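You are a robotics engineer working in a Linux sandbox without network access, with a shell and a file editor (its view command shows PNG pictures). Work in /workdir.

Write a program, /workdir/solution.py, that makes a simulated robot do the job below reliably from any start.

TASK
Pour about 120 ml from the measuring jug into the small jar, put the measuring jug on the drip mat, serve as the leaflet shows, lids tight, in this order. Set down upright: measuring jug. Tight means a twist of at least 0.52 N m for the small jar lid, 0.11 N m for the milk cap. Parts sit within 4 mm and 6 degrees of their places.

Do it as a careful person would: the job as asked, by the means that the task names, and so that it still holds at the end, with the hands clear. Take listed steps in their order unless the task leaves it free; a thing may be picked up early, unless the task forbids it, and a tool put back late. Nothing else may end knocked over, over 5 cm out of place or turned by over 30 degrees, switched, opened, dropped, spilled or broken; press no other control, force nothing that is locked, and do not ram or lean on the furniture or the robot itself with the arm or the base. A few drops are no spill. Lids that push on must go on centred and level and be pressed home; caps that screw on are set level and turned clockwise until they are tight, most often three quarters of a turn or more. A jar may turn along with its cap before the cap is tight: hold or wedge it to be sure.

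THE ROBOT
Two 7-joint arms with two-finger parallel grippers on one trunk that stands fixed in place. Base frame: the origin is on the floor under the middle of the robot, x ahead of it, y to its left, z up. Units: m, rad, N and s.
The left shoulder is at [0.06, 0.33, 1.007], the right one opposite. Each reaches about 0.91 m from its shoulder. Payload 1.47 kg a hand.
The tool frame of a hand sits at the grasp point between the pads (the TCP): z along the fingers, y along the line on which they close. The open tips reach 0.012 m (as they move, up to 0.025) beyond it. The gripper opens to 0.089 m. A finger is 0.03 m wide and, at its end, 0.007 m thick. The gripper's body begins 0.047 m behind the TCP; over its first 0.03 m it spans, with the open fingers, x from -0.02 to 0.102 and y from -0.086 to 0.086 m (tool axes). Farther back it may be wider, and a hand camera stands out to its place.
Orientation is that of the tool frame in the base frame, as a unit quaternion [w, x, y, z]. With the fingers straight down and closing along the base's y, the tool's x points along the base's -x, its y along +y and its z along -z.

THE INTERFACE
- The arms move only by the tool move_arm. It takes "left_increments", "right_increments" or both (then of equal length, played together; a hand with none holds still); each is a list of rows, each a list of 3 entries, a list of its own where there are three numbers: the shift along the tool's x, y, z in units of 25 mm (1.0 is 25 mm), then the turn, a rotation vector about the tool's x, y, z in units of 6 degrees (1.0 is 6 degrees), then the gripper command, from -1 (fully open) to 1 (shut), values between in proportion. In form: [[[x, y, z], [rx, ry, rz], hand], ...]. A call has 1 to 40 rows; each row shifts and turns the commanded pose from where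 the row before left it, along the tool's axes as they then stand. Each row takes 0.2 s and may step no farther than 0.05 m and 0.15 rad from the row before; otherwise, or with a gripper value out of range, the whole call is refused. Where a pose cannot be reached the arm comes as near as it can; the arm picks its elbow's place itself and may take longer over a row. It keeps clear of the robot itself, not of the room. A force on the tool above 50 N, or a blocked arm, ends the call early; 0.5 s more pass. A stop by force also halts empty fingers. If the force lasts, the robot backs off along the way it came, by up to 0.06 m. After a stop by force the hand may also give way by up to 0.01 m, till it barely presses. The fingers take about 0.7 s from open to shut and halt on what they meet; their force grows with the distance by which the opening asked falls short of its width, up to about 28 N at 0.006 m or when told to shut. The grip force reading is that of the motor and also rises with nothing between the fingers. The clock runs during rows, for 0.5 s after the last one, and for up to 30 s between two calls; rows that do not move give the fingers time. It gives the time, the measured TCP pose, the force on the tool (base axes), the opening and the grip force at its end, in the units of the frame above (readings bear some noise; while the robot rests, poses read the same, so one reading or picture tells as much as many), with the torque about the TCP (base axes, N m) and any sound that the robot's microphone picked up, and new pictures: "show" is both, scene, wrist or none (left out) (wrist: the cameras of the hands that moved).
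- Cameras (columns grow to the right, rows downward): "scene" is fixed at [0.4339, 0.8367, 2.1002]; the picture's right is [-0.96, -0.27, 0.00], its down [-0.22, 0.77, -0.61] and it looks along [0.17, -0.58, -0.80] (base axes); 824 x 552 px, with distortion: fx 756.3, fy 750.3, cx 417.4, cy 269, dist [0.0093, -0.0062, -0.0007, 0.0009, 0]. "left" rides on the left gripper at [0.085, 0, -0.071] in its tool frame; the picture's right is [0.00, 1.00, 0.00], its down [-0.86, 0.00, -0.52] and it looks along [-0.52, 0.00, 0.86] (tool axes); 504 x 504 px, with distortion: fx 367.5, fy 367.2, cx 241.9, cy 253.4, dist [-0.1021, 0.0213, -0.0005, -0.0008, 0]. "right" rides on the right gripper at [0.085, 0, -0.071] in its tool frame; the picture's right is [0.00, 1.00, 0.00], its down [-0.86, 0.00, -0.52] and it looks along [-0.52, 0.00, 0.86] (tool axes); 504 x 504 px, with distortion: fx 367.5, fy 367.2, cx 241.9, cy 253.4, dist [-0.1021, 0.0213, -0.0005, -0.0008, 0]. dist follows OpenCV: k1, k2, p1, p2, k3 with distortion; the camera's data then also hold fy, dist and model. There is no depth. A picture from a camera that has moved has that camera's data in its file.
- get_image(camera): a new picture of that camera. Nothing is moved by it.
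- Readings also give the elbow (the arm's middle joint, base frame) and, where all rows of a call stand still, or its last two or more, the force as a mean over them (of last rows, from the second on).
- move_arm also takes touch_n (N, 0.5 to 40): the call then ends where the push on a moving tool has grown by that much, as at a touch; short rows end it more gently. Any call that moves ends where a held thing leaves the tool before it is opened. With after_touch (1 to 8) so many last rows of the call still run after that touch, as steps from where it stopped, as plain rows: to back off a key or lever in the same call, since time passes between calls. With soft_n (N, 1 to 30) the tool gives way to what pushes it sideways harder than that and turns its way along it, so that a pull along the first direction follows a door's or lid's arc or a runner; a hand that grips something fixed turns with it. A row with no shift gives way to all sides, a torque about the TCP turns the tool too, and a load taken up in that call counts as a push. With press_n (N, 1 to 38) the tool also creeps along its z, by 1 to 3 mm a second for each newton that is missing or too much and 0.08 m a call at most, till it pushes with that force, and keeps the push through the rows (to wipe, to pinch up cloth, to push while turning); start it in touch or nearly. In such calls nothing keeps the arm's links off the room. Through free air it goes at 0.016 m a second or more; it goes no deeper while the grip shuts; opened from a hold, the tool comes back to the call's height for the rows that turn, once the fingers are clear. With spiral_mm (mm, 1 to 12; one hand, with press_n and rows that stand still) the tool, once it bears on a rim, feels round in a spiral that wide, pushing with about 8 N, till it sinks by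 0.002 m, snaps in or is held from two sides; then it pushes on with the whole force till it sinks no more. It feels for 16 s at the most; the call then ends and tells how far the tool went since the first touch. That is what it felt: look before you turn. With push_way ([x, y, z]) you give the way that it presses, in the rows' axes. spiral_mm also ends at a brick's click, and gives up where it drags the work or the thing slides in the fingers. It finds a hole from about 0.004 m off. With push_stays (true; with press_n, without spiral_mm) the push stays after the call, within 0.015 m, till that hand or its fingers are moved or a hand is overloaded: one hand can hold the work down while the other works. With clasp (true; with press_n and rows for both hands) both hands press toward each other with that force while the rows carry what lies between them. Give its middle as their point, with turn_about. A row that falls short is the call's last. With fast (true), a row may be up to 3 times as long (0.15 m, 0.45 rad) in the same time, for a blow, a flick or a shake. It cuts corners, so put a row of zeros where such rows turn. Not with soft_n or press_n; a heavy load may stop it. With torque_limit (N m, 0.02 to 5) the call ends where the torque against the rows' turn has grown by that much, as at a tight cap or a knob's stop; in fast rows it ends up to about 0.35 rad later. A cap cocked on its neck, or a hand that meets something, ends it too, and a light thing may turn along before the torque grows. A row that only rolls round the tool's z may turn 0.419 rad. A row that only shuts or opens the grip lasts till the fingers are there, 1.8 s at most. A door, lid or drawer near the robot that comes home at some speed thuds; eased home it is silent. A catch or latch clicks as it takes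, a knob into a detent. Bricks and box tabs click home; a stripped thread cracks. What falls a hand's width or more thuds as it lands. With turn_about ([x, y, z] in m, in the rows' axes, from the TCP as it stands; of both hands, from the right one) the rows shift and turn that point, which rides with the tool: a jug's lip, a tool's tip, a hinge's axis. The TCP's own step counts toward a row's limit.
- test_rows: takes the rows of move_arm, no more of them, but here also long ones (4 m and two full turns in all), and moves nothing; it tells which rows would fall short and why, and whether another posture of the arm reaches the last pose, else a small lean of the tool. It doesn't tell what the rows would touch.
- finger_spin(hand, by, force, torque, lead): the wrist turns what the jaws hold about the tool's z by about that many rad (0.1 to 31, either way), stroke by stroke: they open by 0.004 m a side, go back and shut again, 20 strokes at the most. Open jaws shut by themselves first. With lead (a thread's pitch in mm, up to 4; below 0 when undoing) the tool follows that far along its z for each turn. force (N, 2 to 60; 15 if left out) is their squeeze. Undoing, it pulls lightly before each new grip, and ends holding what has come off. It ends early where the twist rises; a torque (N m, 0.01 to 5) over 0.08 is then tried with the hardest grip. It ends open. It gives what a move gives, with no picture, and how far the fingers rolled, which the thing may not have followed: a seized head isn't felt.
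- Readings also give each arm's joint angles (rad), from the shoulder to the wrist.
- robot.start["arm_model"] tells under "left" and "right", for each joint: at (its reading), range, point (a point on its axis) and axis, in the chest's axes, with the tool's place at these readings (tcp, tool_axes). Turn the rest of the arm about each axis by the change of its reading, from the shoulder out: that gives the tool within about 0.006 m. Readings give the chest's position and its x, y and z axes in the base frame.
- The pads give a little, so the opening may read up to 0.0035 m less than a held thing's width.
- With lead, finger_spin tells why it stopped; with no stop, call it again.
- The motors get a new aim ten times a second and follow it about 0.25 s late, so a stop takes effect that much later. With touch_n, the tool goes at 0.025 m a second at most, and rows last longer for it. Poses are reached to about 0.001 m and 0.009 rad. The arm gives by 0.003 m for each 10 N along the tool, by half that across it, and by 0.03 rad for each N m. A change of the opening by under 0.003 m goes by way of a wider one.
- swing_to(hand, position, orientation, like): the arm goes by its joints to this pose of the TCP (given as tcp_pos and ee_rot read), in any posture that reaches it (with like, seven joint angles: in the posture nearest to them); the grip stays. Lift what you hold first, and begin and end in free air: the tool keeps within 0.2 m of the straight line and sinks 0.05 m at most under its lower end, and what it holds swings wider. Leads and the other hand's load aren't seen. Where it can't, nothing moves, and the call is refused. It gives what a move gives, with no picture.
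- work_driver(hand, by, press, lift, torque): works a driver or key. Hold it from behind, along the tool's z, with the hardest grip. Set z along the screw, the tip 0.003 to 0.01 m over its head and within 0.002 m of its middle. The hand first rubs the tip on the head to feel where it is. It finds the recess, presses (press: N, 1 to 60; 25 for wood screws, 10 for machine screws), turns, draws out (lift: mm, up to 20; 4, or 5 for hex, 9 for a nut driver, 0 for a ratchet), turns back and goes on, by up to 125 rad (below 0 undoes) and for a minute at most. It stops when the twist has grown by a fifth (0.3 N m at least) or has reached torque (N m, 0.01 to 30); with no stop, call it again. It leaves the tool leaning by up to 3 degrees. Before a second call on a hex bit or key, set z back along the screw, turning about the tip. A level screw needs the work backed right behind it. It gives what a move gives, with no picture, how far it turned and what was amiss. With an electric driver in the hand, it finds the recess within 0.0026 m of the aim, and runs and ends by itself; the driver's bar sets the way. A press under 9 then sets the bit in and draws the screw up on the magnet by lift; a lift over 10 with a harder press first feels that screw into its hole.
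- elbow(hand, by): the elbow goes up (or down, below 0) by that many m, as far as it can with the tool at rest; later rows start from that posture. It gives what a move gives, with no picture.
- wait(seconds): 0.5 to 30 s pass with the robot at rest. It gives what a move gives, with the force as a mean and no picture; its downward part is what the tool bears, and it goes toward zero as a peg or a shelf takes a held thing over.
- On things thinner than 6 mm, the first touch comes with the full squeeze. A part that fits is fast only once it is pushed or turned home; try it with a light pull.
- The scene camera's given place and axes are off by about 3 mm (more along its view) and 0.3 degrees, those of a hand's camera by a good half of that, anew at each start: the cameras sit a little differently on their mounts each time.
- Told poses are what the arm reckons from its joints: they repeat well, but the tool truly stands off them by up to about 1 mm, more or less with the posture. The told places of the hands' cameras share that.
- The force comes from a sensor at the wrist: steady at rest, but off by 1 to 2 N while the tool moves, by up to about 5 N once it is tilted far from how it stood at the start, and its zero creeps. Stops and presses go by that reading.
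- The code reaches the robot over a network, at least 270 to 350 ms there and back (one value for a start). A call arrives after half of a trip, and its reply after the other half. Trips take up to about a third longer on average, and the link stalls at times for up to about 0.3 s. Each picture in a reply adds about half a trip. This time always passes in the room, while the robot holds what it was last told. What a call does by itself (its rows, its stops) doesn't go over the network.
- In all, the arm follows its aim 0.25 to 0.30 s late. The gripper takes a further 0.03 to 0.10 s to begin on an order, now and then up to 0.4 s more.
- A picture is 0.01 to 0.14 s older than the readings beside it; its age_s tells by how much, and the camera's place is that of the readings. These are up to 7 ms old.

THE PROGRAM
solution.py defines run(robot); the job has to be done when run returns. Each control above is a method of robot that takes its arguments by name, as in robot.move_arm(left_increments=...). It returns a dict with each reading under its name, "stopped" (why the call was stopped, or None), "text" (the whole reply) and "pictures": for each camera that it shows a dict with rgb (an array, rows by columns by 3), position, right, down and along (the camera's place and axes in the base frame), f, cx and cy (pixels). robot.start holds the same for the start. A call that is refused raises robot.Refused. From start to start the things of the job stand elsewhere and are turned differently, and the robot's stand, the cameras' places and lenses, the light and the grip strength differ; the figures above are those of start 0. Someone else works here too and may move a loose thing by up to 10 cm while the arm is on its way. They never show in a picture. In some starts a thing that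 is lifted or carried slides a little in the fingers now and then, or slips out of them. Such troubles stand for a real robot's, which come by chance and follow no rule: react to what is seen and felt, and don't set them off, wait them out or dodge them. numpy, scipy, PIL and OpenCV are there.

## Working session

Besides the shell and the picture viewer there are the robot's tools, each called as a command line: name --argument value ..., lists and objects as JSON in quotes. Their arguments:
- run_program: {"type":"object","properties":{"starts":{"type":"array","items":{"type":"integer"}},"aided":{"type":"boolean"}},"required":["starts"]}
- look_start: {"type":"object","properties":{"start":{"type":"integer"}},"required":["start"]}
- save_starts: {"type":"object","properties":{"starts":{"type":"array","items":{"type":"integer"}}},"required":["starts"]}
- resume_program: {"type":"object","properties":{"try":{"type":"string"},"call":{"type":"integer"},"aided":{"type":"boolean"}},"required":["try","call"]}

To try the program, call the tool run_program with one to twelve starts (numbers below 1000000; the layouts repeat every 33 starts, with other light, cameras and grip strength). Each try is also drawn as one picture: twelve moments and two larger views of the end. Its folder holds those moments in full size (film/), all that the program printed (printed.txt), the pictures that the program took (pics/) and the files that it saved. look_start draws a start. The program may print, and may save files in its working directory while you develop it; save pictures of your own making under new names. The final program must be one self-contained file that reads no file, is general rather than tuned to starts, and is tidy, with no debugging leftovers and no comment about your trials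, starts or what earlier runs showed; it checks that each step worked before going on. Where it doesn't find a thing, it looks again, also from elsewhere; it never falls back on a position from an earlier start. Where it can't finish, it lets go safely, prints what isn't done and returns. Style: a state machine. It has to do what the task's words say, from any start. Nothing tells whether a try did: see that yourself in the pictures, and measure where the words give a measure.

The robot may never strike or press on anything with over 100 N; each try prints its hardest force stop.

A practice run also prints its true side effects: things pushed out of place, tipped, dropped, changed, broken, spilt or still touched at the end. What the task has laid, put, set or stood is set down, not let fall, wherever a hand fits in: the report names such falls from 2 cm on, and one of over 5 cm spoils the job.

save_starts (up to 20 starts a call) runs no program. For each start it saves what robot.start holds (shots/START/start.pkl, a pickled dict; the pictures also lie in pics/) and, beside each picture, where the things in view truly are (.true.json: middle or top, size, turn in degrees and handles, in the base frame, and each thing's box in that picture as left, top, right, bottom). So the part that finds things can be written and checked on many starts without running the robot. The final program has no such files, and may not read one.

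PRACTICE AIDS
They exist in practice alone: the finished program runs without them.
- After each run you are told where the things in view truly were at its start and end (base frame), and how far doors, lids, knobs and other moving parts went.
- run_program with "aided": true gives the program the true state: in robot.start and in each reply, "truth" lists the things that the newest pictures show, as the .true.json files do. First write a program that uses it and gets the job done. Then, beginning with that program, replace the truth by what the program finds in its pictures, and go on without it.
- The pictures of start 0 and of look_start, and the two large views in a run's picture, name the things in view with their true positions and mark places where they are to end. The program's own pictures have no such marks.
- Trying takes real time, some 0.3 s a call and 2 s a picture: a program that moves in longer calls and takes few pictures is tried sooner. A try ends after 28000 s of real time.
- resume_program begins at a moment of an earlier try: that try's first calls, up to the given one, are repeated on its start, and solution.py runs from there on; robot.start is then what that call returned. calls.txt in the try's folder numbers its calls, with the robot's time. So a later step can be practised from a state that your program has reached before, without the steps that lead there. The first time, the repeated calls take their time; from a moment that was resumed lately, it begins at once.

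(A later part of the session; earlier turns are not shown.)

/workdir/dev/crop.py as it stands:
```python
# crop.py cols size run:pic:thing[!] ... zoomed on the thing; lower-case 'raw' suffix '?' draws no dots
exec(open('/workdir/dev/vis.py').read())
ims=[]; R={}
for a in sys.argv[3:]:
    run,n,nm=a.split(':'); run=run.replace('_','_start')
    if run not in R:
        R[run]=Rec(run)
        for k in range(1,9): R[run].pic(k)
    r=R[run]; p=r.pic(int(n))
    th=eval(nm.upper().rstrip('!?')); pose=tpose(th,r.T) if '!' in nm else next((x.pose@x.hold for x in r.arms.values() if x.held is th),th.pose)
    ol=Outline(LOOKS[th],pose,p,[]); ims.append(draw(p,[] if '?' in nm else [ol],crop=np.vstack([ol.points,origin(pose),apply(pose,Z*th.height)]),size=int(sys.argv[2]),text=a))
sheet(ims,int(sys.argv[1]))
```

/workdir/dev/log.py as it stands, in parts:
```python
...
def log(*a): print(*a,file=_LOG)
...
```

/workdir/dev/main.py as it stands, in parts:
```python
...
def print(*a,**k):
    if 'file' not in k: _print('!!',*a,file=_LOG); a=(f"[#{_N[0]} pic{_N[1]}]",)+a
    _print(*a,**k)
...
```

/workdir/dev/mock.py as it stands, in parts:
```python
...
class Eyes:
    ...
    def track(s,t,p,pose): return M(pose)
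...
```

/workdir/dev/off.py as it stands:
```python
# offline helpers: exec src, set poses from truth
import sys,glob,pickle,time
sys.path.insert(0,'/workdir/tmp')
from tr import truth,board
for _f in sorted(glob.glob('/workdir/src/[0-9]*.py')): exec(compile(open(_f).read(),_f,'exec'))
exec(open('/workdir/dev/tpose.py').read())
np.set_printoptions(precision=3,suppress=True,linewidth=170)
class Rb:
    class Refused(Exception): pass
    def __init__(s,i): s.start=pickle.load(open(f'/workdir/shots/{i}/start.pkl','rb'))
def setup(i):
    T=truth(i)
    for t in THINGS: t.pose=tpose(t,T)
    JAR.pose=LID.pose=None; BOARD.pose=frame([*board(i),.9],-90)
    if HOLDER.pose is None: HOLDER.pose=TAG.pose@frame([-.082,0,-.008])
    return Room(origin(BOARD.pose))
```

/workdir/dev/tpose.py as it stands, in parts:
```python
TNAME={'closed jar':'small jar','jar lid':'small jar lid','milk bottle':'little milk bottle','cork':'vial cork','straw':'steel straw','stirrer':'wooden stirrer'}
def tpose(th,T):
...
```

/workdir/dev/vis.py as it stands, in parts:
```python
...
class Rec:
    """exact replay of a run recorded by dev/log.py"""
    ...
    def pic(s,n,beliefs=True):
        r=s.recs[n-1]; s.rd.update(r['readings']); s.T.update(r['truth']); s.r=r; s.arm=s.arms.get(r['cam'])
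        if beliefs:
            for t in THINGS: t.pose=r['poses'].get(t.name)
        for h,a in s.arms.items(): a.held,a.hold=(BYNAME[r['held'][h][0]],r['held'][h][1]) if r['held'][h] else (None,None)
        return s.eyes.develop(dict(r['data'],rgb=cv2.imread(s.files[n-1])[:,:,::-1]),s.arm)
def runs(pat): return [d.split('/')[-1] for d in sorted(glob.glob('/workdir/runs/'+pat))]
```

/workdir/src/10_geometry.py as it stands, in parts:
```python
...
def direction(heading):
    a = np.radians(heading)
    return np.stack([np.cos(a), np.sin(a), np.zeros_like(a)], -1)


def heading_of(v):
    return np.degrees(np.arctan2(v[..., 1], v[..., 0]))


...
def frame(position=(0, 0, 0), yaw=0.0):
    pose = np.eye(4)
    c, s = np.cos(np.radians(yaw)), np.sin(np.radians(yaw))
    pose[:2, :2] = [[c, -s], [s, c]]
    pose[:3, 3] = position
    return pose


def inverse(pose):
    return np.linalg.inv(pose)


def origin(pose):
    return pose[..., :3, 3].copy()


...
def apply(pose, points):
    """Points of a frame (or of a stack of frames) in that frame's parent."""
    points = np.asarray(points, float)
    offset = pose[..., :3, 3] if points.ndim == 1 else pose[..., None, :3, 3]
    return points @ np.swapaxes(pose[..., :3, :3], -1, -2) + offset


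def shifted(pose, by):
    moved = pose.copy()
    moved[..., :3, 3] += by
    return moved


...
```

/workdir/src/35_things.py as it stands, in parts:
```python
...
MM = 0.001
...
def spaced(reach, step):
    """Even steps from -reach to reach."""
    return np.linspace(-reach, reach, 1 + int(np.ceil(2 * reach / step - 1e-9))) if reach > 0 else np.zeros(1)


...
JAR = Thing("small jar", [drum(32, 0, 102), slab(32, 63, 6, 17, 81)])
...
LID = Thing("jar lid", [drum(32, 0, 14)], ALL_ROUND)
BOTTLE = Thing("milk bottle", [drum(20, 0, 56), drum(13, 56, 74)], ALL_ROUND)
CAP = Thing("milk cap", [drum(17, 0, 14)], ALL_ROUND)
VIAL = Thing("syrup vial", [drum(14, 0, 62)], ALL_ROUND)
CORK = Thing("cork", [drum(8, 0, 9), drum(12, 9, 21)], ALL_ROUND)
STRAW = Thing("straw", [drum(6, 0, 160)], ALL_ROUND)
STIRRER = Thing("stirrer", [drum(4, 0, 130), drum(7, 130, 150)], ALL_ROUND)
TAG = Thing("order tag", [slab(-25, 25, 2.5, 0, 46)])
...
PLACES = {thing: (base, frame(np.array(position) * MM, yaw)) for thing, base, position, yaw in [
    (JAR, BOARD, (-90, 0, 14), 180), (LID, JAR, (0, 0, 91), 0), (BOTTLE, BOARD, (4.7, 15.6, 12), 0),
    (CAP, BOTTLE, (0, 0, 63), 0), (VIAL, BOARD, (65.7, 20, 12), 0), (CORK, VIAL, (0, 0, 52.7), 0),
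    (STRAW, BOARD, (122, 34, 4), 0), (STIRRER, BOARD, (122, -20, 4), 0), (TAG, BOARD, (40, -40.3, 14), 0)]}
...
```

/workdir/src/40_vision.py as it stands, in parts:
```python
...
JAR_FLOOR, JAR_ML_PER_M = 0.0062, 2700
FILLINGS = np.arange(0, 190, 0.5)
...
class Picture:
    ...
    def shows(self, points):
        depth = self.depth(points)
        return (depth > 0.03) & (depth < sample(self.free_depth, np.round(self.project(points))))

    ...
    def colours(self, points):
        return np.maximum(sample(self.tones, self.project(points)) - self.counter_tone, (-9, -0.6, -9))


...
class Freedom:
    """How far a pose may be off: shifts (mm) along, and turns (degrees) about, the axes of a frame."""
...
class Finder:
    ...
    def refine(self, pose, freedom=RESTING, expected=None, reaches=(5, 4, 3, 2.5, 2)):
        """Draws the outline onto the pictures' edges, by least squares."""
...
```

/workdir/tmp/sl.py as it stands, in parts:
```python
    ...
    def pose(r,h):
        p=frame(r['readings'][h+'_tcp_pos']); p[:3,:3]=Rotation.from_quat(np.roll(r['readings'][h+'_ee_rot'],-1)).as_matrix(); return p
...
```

```bash
cd /workdir && grep -n "LEVEL\|INHAND measuring" runs/013_start68/log.txt | cut -c1-220 | head -30; echo; grep -n "fit_cap" runs/013_start88/log.txt | cut -c1-200 | sed -n 1,45p
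```

```text
140:   INHAND measuring jug l0.50 n1699 moved[ 0.6 -0.5  1.8] [-1.7  1.4 -0.2] err(-0.2,-0.5,0.6) yaw-1.1 lean2.2/0 was(-3.2,2.4,0.9) yaw-0.9 lean0.0/0
164:   INHAND measuring jug l0.54 n1221 moved[ 0.9  1.  -0.6] [ 0.4  0.7 -0.1] err(0.3,0.9,-0.0) yaw0.7 lean0.6/0 was(-0.4,1.1,-1.0) yaw0.8 lean0.2/0
170:   LEVEL 176.5 0.41 tilt55.0 before0.0
174:   INHAND measuring jug l0.51 n1220 moved[-0.2 -0.9  0.2] [-0.4 -0.1  0.1] err(0.9,-3.6,-11.9) yaw1.0 lean41.9/43 was(1.3,-3.3,-11.7) yaw0.9 lean41.8/43
179:   LEVEL 176.5 0.40 tilt59.0 before0.0
183:   LEVEL 176.5 0.41 tilt63.0 before0.0
187:   LEVEL 176.5 0.41 tilt67.0 before0.0
191:   LEVEL 53.5 0.50 tilt71.0 before4.0
195:   LEVEL 12.0 0.44 tilt75.0 before53.5
199:   LEVEL 53.0 0.74 tilt79.0 before12.0
203:   LEVEL 177.0 0.36 tilt83.0 before53.0
207:   LEVEL 176.5 0.38 tilt87.0 before63.0
211:   LEVEL 176.5 0.37 tilt91.0 before70.5
220:   INHAND measuring jug l0.68 n1224 moved[-0.8 -0.7 -0.7] [-0.2 -0.4  0.2] err(0.6,0.4,0.2) yaw1.0 lean0.4/1 was(1.4,0.5,0.1) yaw0.8 lean0.4/1

756:!! fit_cap: the milk cap has swung in the fingers
764:!! fit_cap: the milk bottle is in doubt: it seems to be elsewhere
786:!! fit_cap: the milk cap has swung in the fingers
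831:PIC 80 left fit_cap/seat/release 
835:PIC 81 left fit_cap/wind/come_to_twist 
840:#715 1162.7 l fit_cap/wind/turn n25 press_n=12 torque_limit=0.08 [0.6293,0.1655,1.0044] [-3.9,-1.6,12.5] [0.03,0.13,-0.01] 0.0337 28.3 y-124.9  
846:#721 1180.3 l fit_cap/wind/turn n25 press_n=12 torque_limit=0.08 [0.6291,0.1646,1.0026] [-3.8,-0.9,10.8] [0.02,0.05,-0.02] 0.0328 28.2 y-125.2  
852:#727 1196.6 l fit_cap/wind/turn n25 press_n=12 torque_limit=0.08 [0.6294,0.1644,1.0019] [-0.4,-0.2,-0.1] [0.03,0.02,-0.02] 0.0331 27.5 y-62.5 the torque grew by the amount asked; the commanded pos
853:#728 1197.8 l fit_cap/grip/grip n1 [0.6294,0.1644,1.0019] [0.0,-0.1,-0.7] [0.02,0.0,-0.02] 0.0481 0.0 y-62.5  
854:#729 1202.2 l fit_cap/grip/turn n18 [0.6309,0.1686,1.0022] [-0.2,0.1,-0.3] [-0.01,-0.02,-0.02] 0.0481 0.0 y75.3  
855:#730 1203.6 l fit_cap/grip/settle n0 [0.6309,0.1685,1.0021] [-0.2,-0.3,-0.8] [0.03,-0.01,-0.02] 0.0481 0.1 y75.2  
856:#731 1204.6 l fit_cap/grip/reach_in n1 touch_n=7 [0.6285,0.167,1.0014] [-0.1,-0.5,0.1] [0.06,0.01,-0.02] 0.0481 0.2 y75.2  
858:#733 1207.9 l fit_cap/turn n6 press_n=20.9 [0.6295,0.1663,0.9952] [-3.6,0.8,16.7] [0.14,0.24,0.08] 0.0324 27.8 y60.4  
859:#734 1209.4 l fit_cap/move n3 [0.6295,0.1663,0.9953] [-2.8,0.1,11.3] [-0.04,0.1,0.04] 0.0324 27.9 y59.9  
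860:#735 1211.2 l fit_cap/grip/grip n1 [0.6294,0.1664,0.9953] [-0.1,-0.3,-0.6] [0.03,0.0,-0.02] 0.0475 0.0 y59.9  
861:#736 1212.5 l fit_cap/grip/turn n2 [0.6288,0.1671,0.9854] [-0.2,0.2,-0.5] [-0.03,-0.02,-0.02] 0.0475 0.1 y75.3  
862:#737 1213.8 l fit_cap/grip/settle n0 [0.6288,0.1671,0.9859] [0.0,-0.2,-0.7] [0.03,0.01,-0.02] 0.0475 0.1 y75.0  
863:#738 1215.4 l fit_cap/grip/reach_in n4 touch_n=7 [0.6292,0.1662,1.0015] [-0.6,-0.2,-0.7] [0.01,-0.07,-0.03] 0.0475 0.1 y75.0  
865:#740 1218.8 l fit_cap/turn n6 press_n=22.1 [0.6298,0.1662,0.9934] [-4.0,1.3,15.8] [0.07,0.07,-0.04] 0.0331 27.2 y60.2  
866:#741 1220.2 l fit_cap/move n3 [0.6297,0.1663,0.992] [-1.8,0.5,10.0] [0.06,-0.01,-0.03] 0.0328 28.0 y60.0  
867:#742 1221.9 l fit_cap/grip/grip n1 [0.6297,0.1663,0.992] [0.2,0.1,-0.6] [-0.02,0.05,-0.02] 0.0481 0.0 y60.0  
868:#743 1223.1 l fit_cap/grip/turn n2 [0.6292,0.1664,0.9843] [-0.2,-0.2,-0.5] [0.03,-0.02,-0.02] 0.0481 0.1 y75.3  
869:#744 1224.4 l fit_cap/grip/settle n0 [0.6293,0.1663,0.9842] [-0.2,-0.4,-0.9] [0.06,-0.02,-0.02] 0.0481 0.1 y75.2  
870:#745 1226.1 l fit_cap/grip/reach_in n4 touch_n=7 [0.629,0.1664,1.0022] [-0.2,-0.5,-0.6] [0.07,-0.02,-0.02] 0.0481 0.1 y75.2  
872:#747 1229.6 l fit_cap/turn n6 press_n=24.2 [0.6298,0.1664,0.9918] [-3.4,1.0,15.6] [0.08,0.12,-0.02] 0.0331 27.4 y60.3  
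873:#748 1231.0 l fit_cap/move n3 [0.6297,0.1665,0.9894] [-0.4,0.3,8.3] [0.01,0.0,0.02] 0.0331 28.0 y59.7  
874:#749 1232.7 l fit_cap/grip/grip n1 [0.6296,0.1665,0.9895] [-0.1,-0.1,-0.3] [0.01,0.0,-0.02] 0.0481 0.0 y59.7  
875:#750 1233.9 l fit_cap/grip/turn n2 [0.6289,0.1669,0.9819] [-0.6,-0.3,-0.8] [0.04,-0.05,-0.01] 0.0481 0.1 y75.2  
876:#751 1235.3 l fit_cap/grip/settle n0 [0.6286,0.1667,0.9824] [-0.2,-0.2,-0.6] [0.03,-0.02,-0.02] 0.0481 0.0 y75.0  
877:#752 1236.9 l fit_cap/grip/reach_in n4 touch_n=7 [0.6291,0.1668,1.0012] [-0.3,-0.1,-0.6] [0.01,-0.03,-0.02] 0.0481 0.1 y75.0  
879:#754 1240.2 l fit_cap/turn n6 press_n=24.8 [0.6302,0.1671,0.9925] [-4.3,1.5,17.1] [0.07,0.11,0.07] 0.0328 28.0 y60.4  
880:#755 1241.7 l fit_cap/move n3 [0.6301,0.1667,0.9898] [-0.8,0.7,9.5] [0.03,0.02,-0.02] 0.0328 27.9 y60.2  
881:#756 1243.3 l fit_cap/grip/grip n1 [0.63,0.1667,0.9899] [-0.2,0.1,-0.3] [-0.02,-0.01,-0.02] 0.0475 0.0 y60.3  
882:#757 1244.5 l fit_cap/grip/turn n2 [0.6294,0.1669,0.9818] [-0.5,-0.4,-0.4] [0.06,-0.07,-0.02] 0.0475 0.0 y75.0  
883:#758 1245.9 l fit_cap/grip/settle n0 [0.6293,0.1667,0.9822] [-0.5,0.0,-0.2] [-0.01,-0.06,-0.02] 0.0475 0.0 y74.9  
884:#759 1247.5 l fit_cap/grip/reach_in n4 touch_n=7 [0.629,0.1671,1.0013] [-0.3,0.2,-0.6] [-0.02,-0.03,-0.02] 0.0475 0.1 y74.9  
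886:#761 1251.5 l fit_cap/turn n6 press_n=26 [0.6303,0.1664,0.9937] [-6.3,1.9,23.0] [0.08,0.2,0.14] 0.0328 26.0 y60.4  
887:#762 1253.0 l fit_cap/move n3 [0.6302,0.1664,0.9937] [-3.0,1.2,15.1] [0.04,0.09,0.04] 0.0328 25.9 y59.9  
888:#763 1255.0 l fit_cap/grip/grip n1 [0.63,0.1665,0.9938] [-0.2,-0.2,-0.1] [0.04,-0.02,-0.02] 0.0475 0.1 y59.9  
889:#764 1256.3 l fit_cap/grip/turn n2 [0.6285,0.1674,0.9823] [-0.3,-0.2,0.1] [0.04,-0.03,-0.01] 0.0475 0.1 y75.0  
890:#765 1257.6 l fit_cap/grip/settle n0 [0.6285,0.1672,0.9826] [0.1,-0.4,-0.2] [0.05,0.02,-0.02] 0.0475 0.1 y74.9  
891:#766 1259.3 l fit_cap/grip/reach_in n4 touch_n=7 [0.6296,0.1666,1.0012] [-0.2,-0.1,-0.3] [0.01,-0.01,-0.02] 0.0475 0.1 y74.9  
893:#768 1263.1 l fit_cap/turn n6 press_n=27.6 [0.6305,0.1659,0.9873] [-6.7,2.2,16.5] [0.02,0.23,0.0] 0.0328 25.3 y60.3  
894:#769 1264.5 l fit_cap/move n3 [0.6302,0.166,0.9872] [-2.6,1.2,11.1] [0.02,0.0,-0.02] 0.0328 26.0 y60.2  
895:#770 1266.2 l fit_cap/leave/grip n1 [0.6301,0.166,0.9872] [-0.3,0.1,-0.4] [-0.02,-0.03,-0.02] 0.0475 0.0 y60.2  
```

```bash
cd /workdir && for s in 33 68 71 72 114 50 85 88; do echo == $s; grep "LEVEL" runs/013_start$s/log.txt | awk '{printf "%s@%s ", $2, substr($4,5)}'; echo; done; ls runs/013_start68; cat runs/013_start68/printed.txt | cut -c1-200
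```

```text
== 33
1.5@55.0 1.5@59.0 1.5@63.0 14.5@67.0 52.5@71.0 84.5@75.0 113.0@79.0 114.0@80.3 124.0@81.5 119.0@81.5 
== 68
176.5@55.0 176.5@59.0 176.5@63.0 176.5@67.0 53.5@71.0 12.0@75.0 53.0@79.0 177.0@83.0 176.5@87.0 176.5@91.0 
== 71
111.5@55.0 108.0@59.0 110.0@63.0 110.0@67.0 32.5@71.0 70.5@75.0 101.5@79.0 122.0@82.7 118.5@82.7 
== 72
87.0@55.0 44.0@59.0 42.5@63.0 12.5@67.0 57.0@71.0 88.0@75.0 109.5@79.0 121.5@81.0 123.0@81.0 
== 114
182.5@55.0 182.5@59.0 182.5@63.0 12.0@67.0 49.5@71.0 87.5@75.0 109.0@79.0 124.5@81.1 121.5@81.1 
== 50
129.0@55.0 128.0@59.0 128.0@63.0 12.5@67.0 51.5@71.0 86.5@75.0 109.0@79.0 118.0@81.1 118.5@81.1 
== 85
1.5@55.0 163.0@59.0 162.5@63.0 17.0@67.0 54.5@71.0 91.0@75.0 112.5@78.6 118.5@80.0 116.5@80.0 118.5@80.7 118.5@80.7 
== 88
1.5@55.0 1.5@59.0 1.5@63.0 14.0@67.0 63.0@71.0 91.0@75.0 115.0@78.6 113.5@79.6 118.0@80.8 118.5@80.8 
calls.txt
film
film.png
log.txt
pics
printed.txt
rec
solution.py
[#439 pic74] fit_cork: the cork has swung in the fingers
[#542 pic76] fit_cork: the cork did not go into its place
[#634 pic78] fit_cork: the cork did not go into its place
[#714 pic92] fit_cork: the syrup vial is in doubt: it was not found
[#727 pic94] fit_cork: the right arm found no way to put the cork down
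[#727 pic94] fit_cork: the right arm found no way to put the cork down
[#765 pic101] fit_cork: the right arm found no way to put the cork down
[#765 pic101] standing down: the right arm found no way to put the cork down
[#765 pic101] Not done: pouring, cork, straw, stirrer, order tag
```

```bash
cd /workdir && sed -n 165,212p runs/013_start68/log.txt | grep PIC; python dev/crop.py 5 300 013_68:19:jar? 013_68:23:jar? 013_68:24:jar? 013_68:25:jar? 013_68:26:jar? 013_68:27:jar? 013_68:28:jar? 013_68:29:jar? 013_68:29:jar 013_68:29:jug?
```

```text
PIC 25 left pour 
PIC 26 right pour/look_in_hand 
PIC 27 left pour/read_level 
PIC 28 left pour/read_level 
PIC 29 left pour/read_level 
PIC 30 left pour/read_level 
PIC 31 left pour/read_level 
PIC 32 left pour/read_level 
PIC 33 left pour/read_level 
PIC 34 left pour/read_level 
PIC 35 left pour/read_level 
```

View /workdir/tmp/m.png

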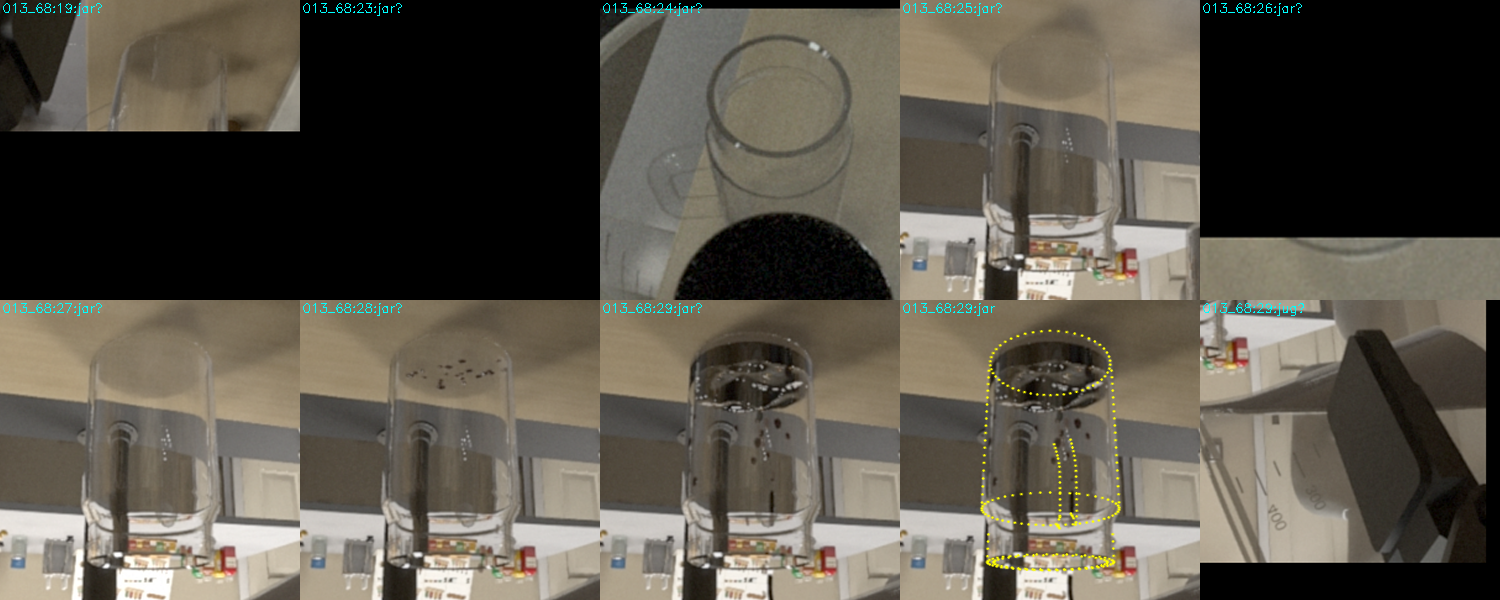

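```bash
cd /workdir; grep "PIC.*read_level" runs/013_start{33,71,72,88}/log.txt | awk '{print $1,$2}' | tr '\n' ' ' | sed 's/runs.013_start//g; s/.log.txt:PIC//g'; python dev/crop.py 5 300 013_68:30:jar? 013_68:31:jar? 013_68:32:jar? 013_68:33:jar? 013_68:35:jar?
```

```text
33 22 33 23 33 24 33 25 33 26 33 27 33 28 33 29 33 30 71 29 71 30 71 31 71 32 71 33 71 34 71 35 71 36 72 28 72 29 72 30 72 31 72 32 72 33 72 34 72 35 88 24 88 25 88 26 88 27 88 28 88 29 88 30 88 31 88 32 
```

View /workdir/tmp/m.png

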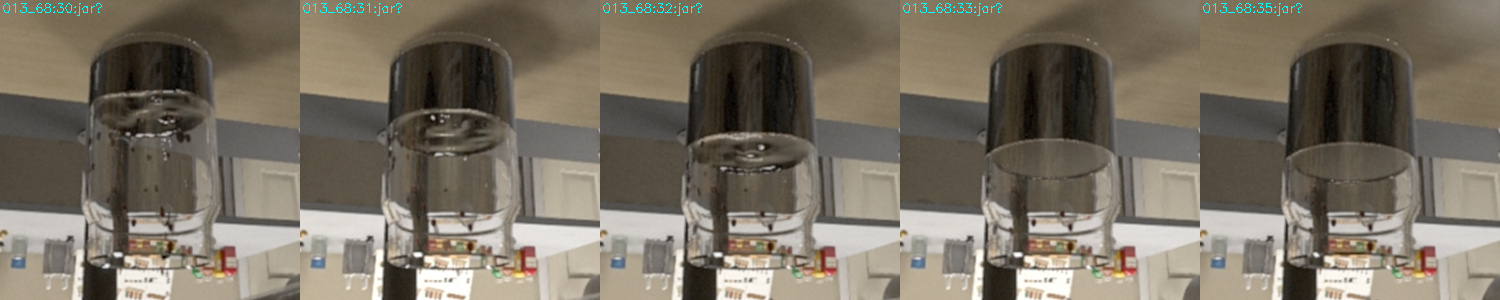

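```bash
cd /workdir && A=""; for s in 33 71 72 114 50 85 88; do L=$(grep "PIC.*read_level" runs/013_start$s/log.txt | awk '{print $2}'); a=$(echo "$L" | sed -n 4p); b=$(echo "$L" | sed -n 6p); c=$(echo "$L" | tail -1); A="$A 013_$s:$a:jar?"; B="$B 013_$s:$b:jar?"; C="$C 013_$s:$c:jar?"; done; python dev/crop.py 7 214 $A $B $C
```

```text
(no output)
```

View /workdir/tmp/m.png

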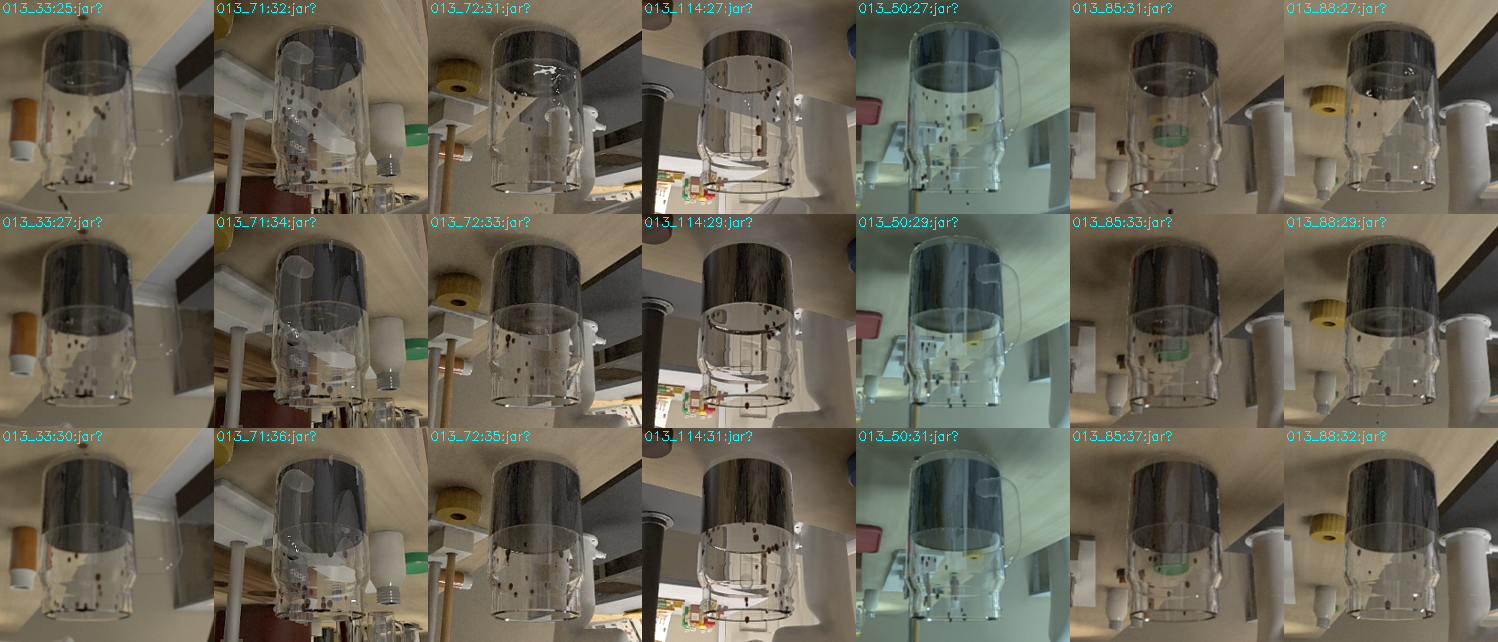

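```bash
cd /workdir && cat > tmp/lv.py <<'EOF'
exec(open('/workdir/dev/vis.py').read())
def arc(picture,side,r,up,dn):
    s = r * direction(heading_of(JAR.middle - picture.eye) + side + spaced(55, 2.5))
    points = origin(JAR.pose) + s + (JAR_FLOOR + FILLINGS[:, None, None] / JAR_ML_PER_M) * Z
    above, below = (picture.colours(points + rise * Z)[..., 2] for rise in (up, dn))
    shown = picture.shows(points + 0.002 * Z) & picture.shows(points - 0.002 * Z)
    return np.convolve(np.percentile((above - below) * shown, 45, axis=1), np.ones(7) / 7, "same")
for run in runs('01[23]*'):
    L=open(f'/workdir/runs/{run}/log.txt').read().split('\n')
    ref=[int(l.split()[1]) for l in L if l.startswith('PIC') and l.strip().endswith(' pour')]
    ns=[int(l.split()[1]) for l in L if l.startswith('PIC') and 'read_level' in l]
    if not ns: continue
    r=Rec(run)
    for k in range(1,9): r.pic(k)
    out=[]
    p0=r.pic([k for k in ref if k<ns[0]][-1]); r.pic(ns[0])
    b=[np.maximum(arc(p0,s,.031,.0015,-.0015),0) for s in(0,180)]
    for n in ns[1:]:
        p=r.pic(n); f,nr=(np.maximum(arc(p,s,.031,.0015,-.0015)-bb,0) for s,bb in zip((0,180),b)); t=np.sqrt(f)+np.sqrt(nr)
        out.append(f'{FILLINGS[f.argmax()]:.0f}({f.max()*100:.0f})/{FILLINGS[nr.argmax()]:.0f}({nr.max()*100:.0f})={FILLINGS[(f+nr).argmax()]:.0f}')
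    print(run[9:],*out)
EOF
python tmp/lv.py
```

```text
10 33(6)/105(5)=100 34(4)/160(4)=99 33(5)/160(4)=77 4(76)/9(22)=6 46(103)/48(62)=46 74(91)/78(54)=74 98(84)/100(61)=99 123(107)/125(99)=124 118(76)/122(67)=120
2 59(6)/120(7)=120 58(5)/122(5)=122 57(4)/120(4)=120 88(3)/62(6)=62 25(28)/28(63)=28 70(70)/72(44)=71 100(91)/100(78)=100 118(88)/120(93)=119 116(55)/118(66)=118 127(91)/128(89)=128 123(56)/124(61)=124
22 38(5)/134(6)=134 7(38)/16(31)=14 48(21)/52(36)=52 84(61)/146(50)=84 102(79)/107(44)=103 105(74)/110(29)=107 116(58)/120(49)=118 122(58)/126(48)=124 116(70)/121(32)=118 117(67)/122(28)=118 118(70)/122(28)=118
114 186(1)/174(1)=158 12(32)/18(89)=18 49(29)/51(73)=50 88(64)/88(103)=88 109(75)/110(106)=110 124(75)/126(106)=125 122(42)/123(83)=122
33 98(3)/148(3)=148 15(38)/24(28)=15 53(66)/58(29)=54 85(60)/90(38)=86 114(66)/114(40)=114 114(60)/117(27)=116 124(71)/126(40)=125 120(60)/122(28)=120
50 35(1)/60(3)=60 12(49)/16(13)=12 51(81)/55(24)=52 86(72)/86(31)=86 108(67)/111(47)=110 118(55)/120(40)=118 118(56)/120(36)=118
68 118(1)/54(4)=54 2(38)/26(33)=2 53(46)/64(74)=64 11(44)/90(77)=90 52(71)/120(115)=119 62(23)/128(76)=128 69(26)/134(79)=134 68(26)/134(79)=133
71 118(1)/144(3)=2 118(3)/71(6)=71 32(24)/32(10)=32 70(53)/75(23)=72 100(42)/106(26)=104 122(32)/122(14)=122 118(31)/122(14)=120
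72 40(5)/108(4)=40 10(41)/20(33)=16 55(25)/56(46)=56 87(68)/96(46)=87 108(83)/113(52)=110 120(59)/124(50)=122 122(35)/124(41)=123
85 172(5)/151(2)=172 17(47)/26(41)=17 54(43)/63(35)=55 91(48)/92(26)=92 113(54)/116(44)=115 118(52)/124(42)=122 117(43)/120(24)=118 118(41)/122(26)=120 118(43)/122(25)=120
88 166(1)/76(2)=76 14(47)/30(34)=14 62(69)/62(30)=62 90(75)/92(32)=91 114(78)/118(42)=116 113(65)/168(25)=114 118(63)/170(29)=119 118(65)/170(30)=119
```

```bash
cd /workdir && for s in 33 68 71 72 114 50 85; do echo == $s; grep "fit_cap/turn\|fit_cap/grip/reach_in" runs/013_start$s/log.txt | awk '{print $4,$6,$7,$8,$9,$11}' | sed 's/fit_cap.//' | head -9; done; grep -n -B14 "shut to 0" runs/013_start33/log.txt | cut -c1-190 | head -40
```

```text
== 33
== 68
grip/reach_in touch_n=7 [0.6309,0.0252,1.0021] [-0.4,0.3,0.0] [-0.04,-0.05,-0.01] 0.1
turn press_n=21.1 [0.6314,0.0249,0.9993] [-3.0,1.7,18.4] [0.1,-0.04,0.06] 28.5
turn press_n=21.1 [0.6318,0.0252,0.994] [-2.6,2.1,18.8] [0.05,-0.03,0.04] 27.7
grip/reach_in touch_n=7 [0.6307,0.0252,1.0013] [-0.6,0.8,0.1] [-0.12,-0.08,-0.01] 0.1
turn press_n=21.8 [0.6312,0.0251,1.0009] [-7.3,3.1,21.8] [0.02,0.07,0.16] 28.3
turn press_n=21.8 [0.6309,0.0256,1.0006] [-5.3,2.9,21.3] [0.0,0.08,0.24] 27.7
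turn press_n=21.8 [0.6309,0.0259,1.0003] [-5.4,3.5,22.7] [0.03,0.01,0.15] 27.5
== 71
grip/reach_in touch_n=7 [0.6325,0.1249,1.0013] [0.1,0.6,-0.4] [-0.08,0.02,-0.02] 0.0
turn press_n=20.9 [0.6334,0.1252,1.0013] [-4.6,4.1,20.2] [0.07,0.21,0.08] 27.9
turn press_n=20.9 [0.6339,0.1253,0.9979] [-4.4,3.6,17.9] [0.02,0.2,0.18] 27.5
turn press_n=20.9 [0.6346,0.1249,0.9923] [-1.5,3.8,16.8] [0.06,0.12,0.06] 28.0
grip/reach_in touch_n=7 [0.6316,0.1245,1.0021] [0.3,0.5,-0.2] [-0.07,0.05,-0.03] 0.1
turn press_n=22.5 [0.6329,0.125,0.9988] [-4.6,4.3,19.3] [0.03,0.18,0.11] 27.6
turn press_n=22.5 [0.6338,0.1248,0.9909] [-1.7,3.5,17.8] [-0.01,0.15,0.04] 27.4
grip/reach_in touch_n=7 [0.6322,0.1246,1.0011] [0.3,0.5,-0.4] [-0.08,0.07,-0.04] 0.0
turn press_n=23.5 [0.6331,0.1249,0.9991] [-7.8,3.3,22.6] [0.05,0.29,0.18] 28.1
== 72
grip/reach_in touch_n=7 [0.6812,0.1755,1.0025] [-0.5,-0.5,0.0] [0.06,-0.06,0.01] 0.0
turn press_n=21.1 [0.6824,0.1754,1.0014] [-4.3,0.0,19.7] [0.11,0.1,0.15] 28.1
turn press_n=21.1 [0.6826,0.1755,1.0006] [-4.5,1.4,21.3] [0.05,0.05,0.18] 27.8
turn press_n=21.1 [0.6823,0.1761,1.0003] [-3.6,1.5,20.6] [0.19,0.09,0.14] 28.0
grip/reach_in touch_n=7 [0.6816,0.1757,1.0017] [0.1,-0.6,-0.1] [0.08,0.03,0.0] 0.1
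turn press_n=22.5 [0.6829,0.1757,0.9948] [-2.5,1.0,16.3] [0.12,0.05,-0.04] 27.8
grip/reach_in touch_n=7 [0.6816,0.1762,1.0018] [-0.3,-0.4,-0.2] [0.05,-0.03,0.01] 0.1
turn press_n=23.2 [0.6828,0.1759,0.9941] [-2.8,1.1,15.8] [0.1,0.04,0.05] 27.4
grip/reach_in touch_n=7 [0.6815,0.176,1.0021] [0.1,-0.3,-0.1] [0.03,0.03,0.01] 0.1
== 114
grip/reach_in touch_n=7 [0.631,0.126,1.002] [-0.4,0.9,0.2] [-0.14,-0.07,-0.01] 0.0
turn press_n=20.9 [0.6319,0.125,1.0008] [-4.0,2.8,19.7] [-0.06,0.07,0.1] 28.2
turn press_n=20.9 [0.6317,0.1257,1.0004] [-4.7,3.2,19.7] [-0.01,0.04,0.16] 27.8
turn press_n=20.9 [0.6317,0.1259,1.0001] [-3.6,3.0,21.8] [-0.05,0.02,0.19] 28.1
== 50
grip/reach_in touch_n=7 [0.5828,0.3273,1.0016] [0.1,-0.8,0.1] [0.1,0.0,-0.01] 0.0
turn press_n=20.6 [0.5845,0.3266,1.0001] [-6.1,0.3,20.5] [0.13,0.21,0.14] 28.0
turn press_n=20.6 [0.5842,0.3269,0.9994] [-5.7,0.0,19.7] [0.14,0.23,0.17] 28.0
turn press_n=20.6 [0.5851,0.3264,0.9992] [-5.1,0.5,21.1] [0.15,0.21,0.2] 27.8
== 85
331-#273 539.4 l leave/withdraw/move n5 [0.7125,0.1707,1.073] [0.0,0.5,0.1] [-0.06,-0.01,-0.02] 0.0781 0.0 y7.7  
332-#274 540.8 l hold_jar/turn_jar/settle n0 [0.7125,0.1706,1.0732] [-0.1,0.3,-0.1] [-0.04,-0.03,-0.01] 0.0781 0.0 y7.7  
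333-PIC 48 left tighten_lid/hold_jar/turn_jar 
334-   TRACK closed jar l0.69 c0.73 n761 moved[-0.7  0.2  0. ] err(0.2,-0.8,-0.8) yaw41.7 lean0.0/0
335-#276 543.5 l travel/glide/move n3 [0.7135,0.2122,1.0905] [0.2,0.1,-0.2] [-0.03,0.0,0.0] 0.0781 0.1 y7.6  
336-#277 546.5 l leave_the_way/travel/travel n0 [0.201,0.6196,1.22] [-0.1,0.1,-0.1] [-0.02,-0.03,0.01] 0.0781 0.0 y50.1  
337-#278 549.8 r go/travel/travel n0 [0.5703,-0.2038,1.259] [0.2,0.3,-1.0] [0.01,0.0,-0.01] 0.0781 0.2 y-71.8  
338-#279 551.8 r go/travel/travel n0 [0.7054,0.0681,1.0258] [0.5,-0.1,-2.0] [0.21,0.01,0.04] 0.0781 0.2 y-95.3  
339-#280 553.3 r hold_jar/close_on/grip n1 [0.7052,0.0667,1.0262] [0.5,0.1,-1.9] [0.18,0.04,0.04] 0.0411 0.0 y-95.4  
340-PIC 49 right tighten_lid/hold_jar/close_on 
341-   TRACK closed jar l0.63 c0.61 n639 moved[-2.2  0.3 -0.4] err(-2.0,-0.6,-1.2) yaw41.2 lean0.0/0
342-#282 555.2 r hold_jar/close_on/move n1 [0.7035,0.0776,1.0156] [0.3,0.1,-1.8] [0.18,0.0,0.02] 0.0411 0.1 y-95.8  
343-#283 558.1 r hold_jar/close_on/reach_in n10 touch_n=7 [0.7063,0.1099,0.9838] [0.7,-0.2,-1.9] [0.2,0.05,0.07] 0.0411 0.0 y-95.5  
344-#284 559.6 r close_on/squeeze/grip n1 [0.7064,0.1096,0.9839] [0.7,0.1,-1.9] [0.18,0.05,0.06] 0.0 16.8 y-95.6  
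345:!! tighten_lid: the closed jar is in doubt: the fingers shut to 0 mm
```

```bash
cd /workdir
grep "TRACK closed jar\|TRACK small jar\|INHAND small" runs/013_start33/log.txt | cut -c1-150 | sed -n 5,16p
cat > tmp/ih.py <<'EOF'
exec(open('/workdir/dev/vis.py').read())
GZ={BOTTLE:44,VIAL:40,CORK:15,CAP:7,LID:7,STRAW:145,STIRRER:140,TAG:35,JAR:95}
def slide(e,arm,picture):
    finder, tool = e.finder(arm.held, [picture]), arm.pose
    expected, pads = tool @ arm.hold, apply(tool, 0.01 * Z)
    axes=frame(yaw=heading_of(tool[:3,1])-90)[:3,:3]
    fr=Freedom((1,.4,1),(.3,.5,.7),axes,pads)
    ms=[finder.refine(shifted(expected,-d*MM*Z),fr) for d in (0,3,6)]
    m=max(zip(ms,(0.03,0,0)),key=lambda x:x[0].lines+x[1])[0]
    return inverse(tool)@m.pose,m
rows=[]
for run in runs('013*'):
    L=open(f'/workdir/runs/{run}/log.txt').read().split('\n'); r=Rec(run)
    for k in range(1,9): r.pic(k)
    k=9
    for l in L:
        if not l.startswith('PIC'): continue
        n=int(l.split()[1])
        if 'pick/close_on' in l: k=0; up=None
        elif 'look_in_hand' in l and 'insert' in l and k<2:
            k+=1; p=r.pic(n); a=r.arm; th=a.held; base,place=PLACES[th]
            if k==1:
                h0=a.hold.copy(); h0[1,3]-=apply(h0,GZ[th]*MM*Z)[1]; h1=h0
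            a.hold=h1; h1,m=slide(r.eyes,a,p); a.hold=h1
            nm=TNAME.get(th.name,th.name)
            if k==2 and nm in r.r['truth']:
                mb=r.eyes.track(base,[p],base.pose); A=frame(yaw=heading_of(a.pose[:3,1])+90)[:3,:3]
                tb=tpose(base,r.T); tp=tpose(th,r.T); mid=Z*th.height/2
                eb=(origin(mb.pose@place)-origin(tb@place))@A*1e3
                e0,e1=[(apply(a.pose@h,mid)-apply(tp,mid))@A*1e3-eb for h in(h0,h1)]
                rows.append((th.name,f"{run[9:]:>3}:{n:<3} base{eb.round(1)} l{mb.lines:.2f} grasp{e0.round(1)} fit{e1.round(1)} l{m.lines:.2f} tilt{r.T[nm]['tilt']}"))
for x in sorted(rows): print(x[0][-7:],x[1])
EOF
python tmp/ih.py
```

```text
   TRACK small jar l0.50 c0.49 n1327 moved[ 0.3 -0.6  0.7] err(1.5,0.4,-0.7) yaw-0.9 lean0.0/0
   TRACK small jar l0.42 c0.49 n1424 moved[-1.7 -0.2 -0.3] err(-0.2,0.2,-1.1) yaw4.8 lean0.0/0
   TRACK small jar l0.64 c0.49 n1648 moved[ 0.5 -0.3  0.2] err(0.3,-0.1,-0.8) yaw1.2 lean0.0/0
   INHAND small jar l0.66 n1631 moved[ 1.1  0.  -0.3] [-0.9  0.2  0. ] err(-0.1,-0.2,0.3) yaw0.9 lean0.8/1 was(-0.2,-0.1,-0.3) yaw0.9 lean0.2/1
   INHAND small jar l0.67 n1632 moved[ 0.  -0.1 -0. ] [-0. -0.  0.] err(-0.4,-0.1,-0.3) yaw0.8 lean0.4/1 was(-0.4,-0.1,-0.3) yaw0.7 lean0.4/1
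   TRACK small jar l0.66 c0.49 n1367 moved[ 0.2  0.1 -0.3] err(0.6,-0.3,-0.3) yaw-0.8 lean0.0/0
   TRACK small jar l0.63 c0.49 n740 moved[0.  0.1 0. ] err(0.6,-0.2,-0.3) yaw-1.3 lean0.0/0
   TRACK small jar l0.69 c0.48 n510 moved[ 0.3 -0.3  0. ] err(1.0,-0.5,-0.2) yaw-0.8 lean0.0/0
   TRACK closed jar l0.66 c0.79 n1457 moved[-0.2  1.4 -0.3] err(0.1,0.4,-0.5) yaw34.9 lean0.0/0
   TRACK closed jar l0.77 c0.80 n724 moved[ 0.1 -0.4 -0.3] err(0.1,0.0,-0.9) yaw34.3 lean0.0/0
   TRACK closed jar l0.69 c0.73 n761 moved[-0.7  0.2  0. ] err(0.2,-0.8,-0.8) yaw41.7 lean0.0/0
   TRACK closed jar l0.63 c0.61 n639 moved[-2.2  0.3 -0.4] err(-2.0,-0.6,-1.2) yaw41.2 lean0.0/0
cork  50:71  base[ 0.1 -0.2  0. ] l0.67 grasp[-0.5  1.1 -0.9] fit[-1.1  1.1 -0.7] l0.65 tilt1
cork  68:75  base[ 0.3 -0.1  0.1] l0.65 grasp[0.5 0.7 0.3] fit[-0.1  0.6  0.1] l0.58 tilt21
cork  71:101 base[ 0.3 -0.1  0.1] l0.67 grasp[-0.4 -0.2 -0. ] fit[-0.8 -0.4 -0.1] l0.65 tilt1
cork  72:102 base[0.5 0.2 0.1] l0.73 grasp[-1.4  0.6 -0.4] fit[-1.7  0.5 -0.9] l0.54 tilt42
cork 114:77  base[ 0.5 -0.3  0.1] l0.72 grasp[-1.3  0.5 -0.5] fit[-1.2  0.4 -0.3] l0.68 tilt1
jar lid  33:42  base[ 0.9 -0.  -0.2] l0.69 grasp[-0.6  0.2 -0.9] fit[-0.7  0.2 -0.7] l0.79 tilt0
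jar lid  50:40  base[ 1.  -0.   0.2] l0.65 grasp[ 0.1 -0.1 -0.6] fit[ 0.5 -0.1 -0.3] l0.80 tilt1
jar lid  68:44  base[ 0.3 -0.7 -0.2] l0.72 grasp[ 0.2  0.3 -0.5] fit[ 0.5  0.3 -0.6] l0.82 tilt0
jar lid  71:45  base[ 1.1  0.  -0.3] l0.62 grasp[-0.6 -0.6 -0.5] fit[-0.1 -0.7 -0.4] l0.76 tilt1
jar lid  72:51  base[ 0.6 -0.8 -0.1] l0.62 grasp[ 0.   0.9 -1.2] fit[ 0.3  0.8 -0.9] l0.75 tilt0
jar lid  88:41  base[0.3 0.2 0.1] l0.61 grasp[ 0.6 -0.5 -1.3] fit[ 0.8 -0.5 -0.6] l0.79 tilt1
jar lid 114:46  base[-0.1 -0.3  0.2] l0.65 grasp[-0.7  0.4 -0.4] fit[1.5 0.3 0. ] l0.85 tilt1
 bottle  33:66  base[-0.3  0.  -0.5] l0.64 grasp[0.7 0.2 0.5] fit[1.2 0.3 0.5] l0.82 tilt1
 bottle  33:76  base[-0.5  0.3 -0.9] l0.59 grasp[ 1.8 -0.3  1.4] fit[ 1.7 -0.4  1.3] l0.81 tilt0
 bottle  50:57  base[ 0.2  0.6 -1. ] l0.75 grasp[-1.4 -0.6  5.9] fit[-0.6 -0.5  0.5] l0.80 tilt1
 bottle  68:61  base[ 0.3 -1.8 -0.4] l0.66 grasp[-0.3  1.5  0.8] fit[-0.1  1.6  0.8] l0.64 tilt2
 bottle  71:66  base[ 0.4  0.2 -0.8] l0.72 grasp[ 0.1 -0.4  0.4] fit[ 0.  -0.5  0.2] l0.68 tilt2
 bottle  72:77  base[ 0.1  0.5 -0.7] l0.70 grasp[-0.1 -0.6  5.7] fit[-0.6 -0.8  0.1] l0.78 tilt1
 bottle  88:58  base[ 0.6  0.  -0.6] l0.73 grasp[-0.  -0.2 -0.4] fit[ 0.2 -0.2 -0.3] l0.75 tilt5
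 bottle 114:63  base[ 1.   0.6 -0.3] l0.71 grasp[-1.  -0.6  0.4] fit[-1.3 -0.7  0.2] l0.71 tilt3
ilk cap  33:80  base[-0.1 -0.2 -0.1] l0.80 grasp[ 1.2  0.7 -0.7] fit[1.2 0.6 0.2] l0.79 tilt20
ilk cap  33:89  base[-0.5 -0.4 -0.2] l0.81 grasp[ 1.8 -0.1  1. ] fit[ 1.7 -0.2  1. ] l0.84 tilt179
ilk cap  50:61  base[ 0.3  0.5 -0. ] l0.75 grasp[-0.5 -0.9  0. ] fit[-0.4 -0.8 -0.2] l0.81 tilt1
ilk cap  68:65  base[-0.  -0.3 -0. ] l0.77 grasp[-0.4 -0.1  0.2] fit[ 0.1 -0.1 -0.8] l0.72 tilt3
ilk cap  71:70  base[ 0.6 -0.2 -0.1] l0.65 grasp[-0.4 -0.  -0.2] fit[-0.5 -0.1 -1.1] l0.65 tilt3
ilk cap  72:84  base[0.2 0.3 0. ] l0.69 grasp[-0.8  0.3  1.7] fit[ 0.2  0.2 -0.6] l0.74 tilt4
ilk cap  88:71  base[ 2.6  0.6 -0. ] l0.24 grasp[-2.3 -0.6 -0.3] fit[-2.  -0.6 -0.4] l0.77 tilt21
ilk cap 114:67  base[ 0.2  0.3 -0. ] l0.68 grasp[-0.1 -0.2 -0.5] fit[ 0.  -0.3 -0.6] l0.76 tilt2
all jar  33:35  base[-0.5  0.2 -0.5] l0.66 grasp[ 0.1 -0.4 -0.4] fit[ 0.  -0.3  0.2] l0.67 tilt1
all jar  50:36  base[ 1.2 -0.3 -0.5] l0.54 grasp[ 0.5 -0.1  0.9] fit[-0.5 -0.3 -0.7] l0.60 tilt0
all jar  68:40  base[ 0.4 -0.5 -0.9] l0.63 grasp[0.  0.1 1.2] fit[-0.8 -0.2 -0.2] l0.53 tilt0
all jar  71:41  base[-0.1 -0.3 -0.8] l0.67 grasp[-0.4  0.2  0. ] fit[-0.5 -0.3  0.2] l0.58 tilt0
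all jar  72:44  base[ 0.6  0.1 -1.2] l0.72 grasp[-1.4  0.1  4.9] fit[-1.9 -0.5  0.2] l0.60 tilt2
all jar  88:37  base[ 0.5  0.3 -0.6] l0.66 grasp[-0.1 -0.4  0.9] fit[-0.2 -0.3  0.7] l0.60 tilt0
all jar 114:42  base[ 0.6 -0.3 -0.6] l0.66 grasp[-2.   0.3 -0.4] fit[-1.3  0.2 -0. ] l0.62 tilt0
stirrer  50:79  base[-0.6  0.1 -0.9] l0.80 grasp[ 1.3  0.1 -0.4] fit[ 0.7  0.5 -1. ] l0.51 tilt2
stirrer  71:109 base[-0.3  1.8 -0.2] l0.88 grasp[ 1.6 -0.1  0.2] fit[ 0.3 -0.4 -0.2] l0.72 tilt1
stirrer  71:115 base[ 0.8  1.6 -0.2] l0.85 grasp[-2.2 -0.7 -0.6] fit[-3.  -1.1 -0.7] l0.67 tilt3
stirrer 114:85  base[ 0.1  1.  -1.8] l0.83 grasp[ 1.2 -0.9  1.4] fit[ 0.3 -0.8  0.3] l0.67 tilt2
straw  50:75  base[-0.2  0.2 -0.6] l0.78 grasp[ 0.3 -0.3  1. ] fit[-0.   0.1  0.4] l0.74 tilt0
straw  71:105 base[ 0.2  1.9 -0.1] l0.87 grasp[-0.5 -0.3  0.1] fit[-0.3 -0.6  0.8] l0.78 tilt1
straw 114:81  base[ 0.2  1.4 -0.4] l0.66 grasp[-0.2 -1.  -0.3] fit[-0.1 -0.9 -0.4] l0.76 tilt0
up vial  50:67  base[0.5 0.7 0. ] l0.83 grasp[-0.5 -0.6  0.3] fit[-0.2 -0.6  0.8] l0.71 tilt0
up vial  68:71  base[-0.2 -0.8 -0.5] l0.72 grasp[0.3 0.4 3.9] fit[1.1 0.3 1.7] l0.59 tilt0
up vial  71:76  base[1.2 1.7 0.2] l0.78 grasp[ 0.1 -0.6 -0.6] fit[ 0.4 -0.7  0.6] l0.71 tilt0
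up vial  72:95  base[ 0.4 -0.3 -0.6] l0.76 grasp[-0.8  0.4  0.8] fit[-0.5  0.4  1.2] l0.66 tilt1
up vial 114:73  base[ 1.5 -0.7  0.4] l0.79 grasp[-0.4  0.5  0.1] fit[-0.7  0.5  0.5] l0.72 tilt0
```

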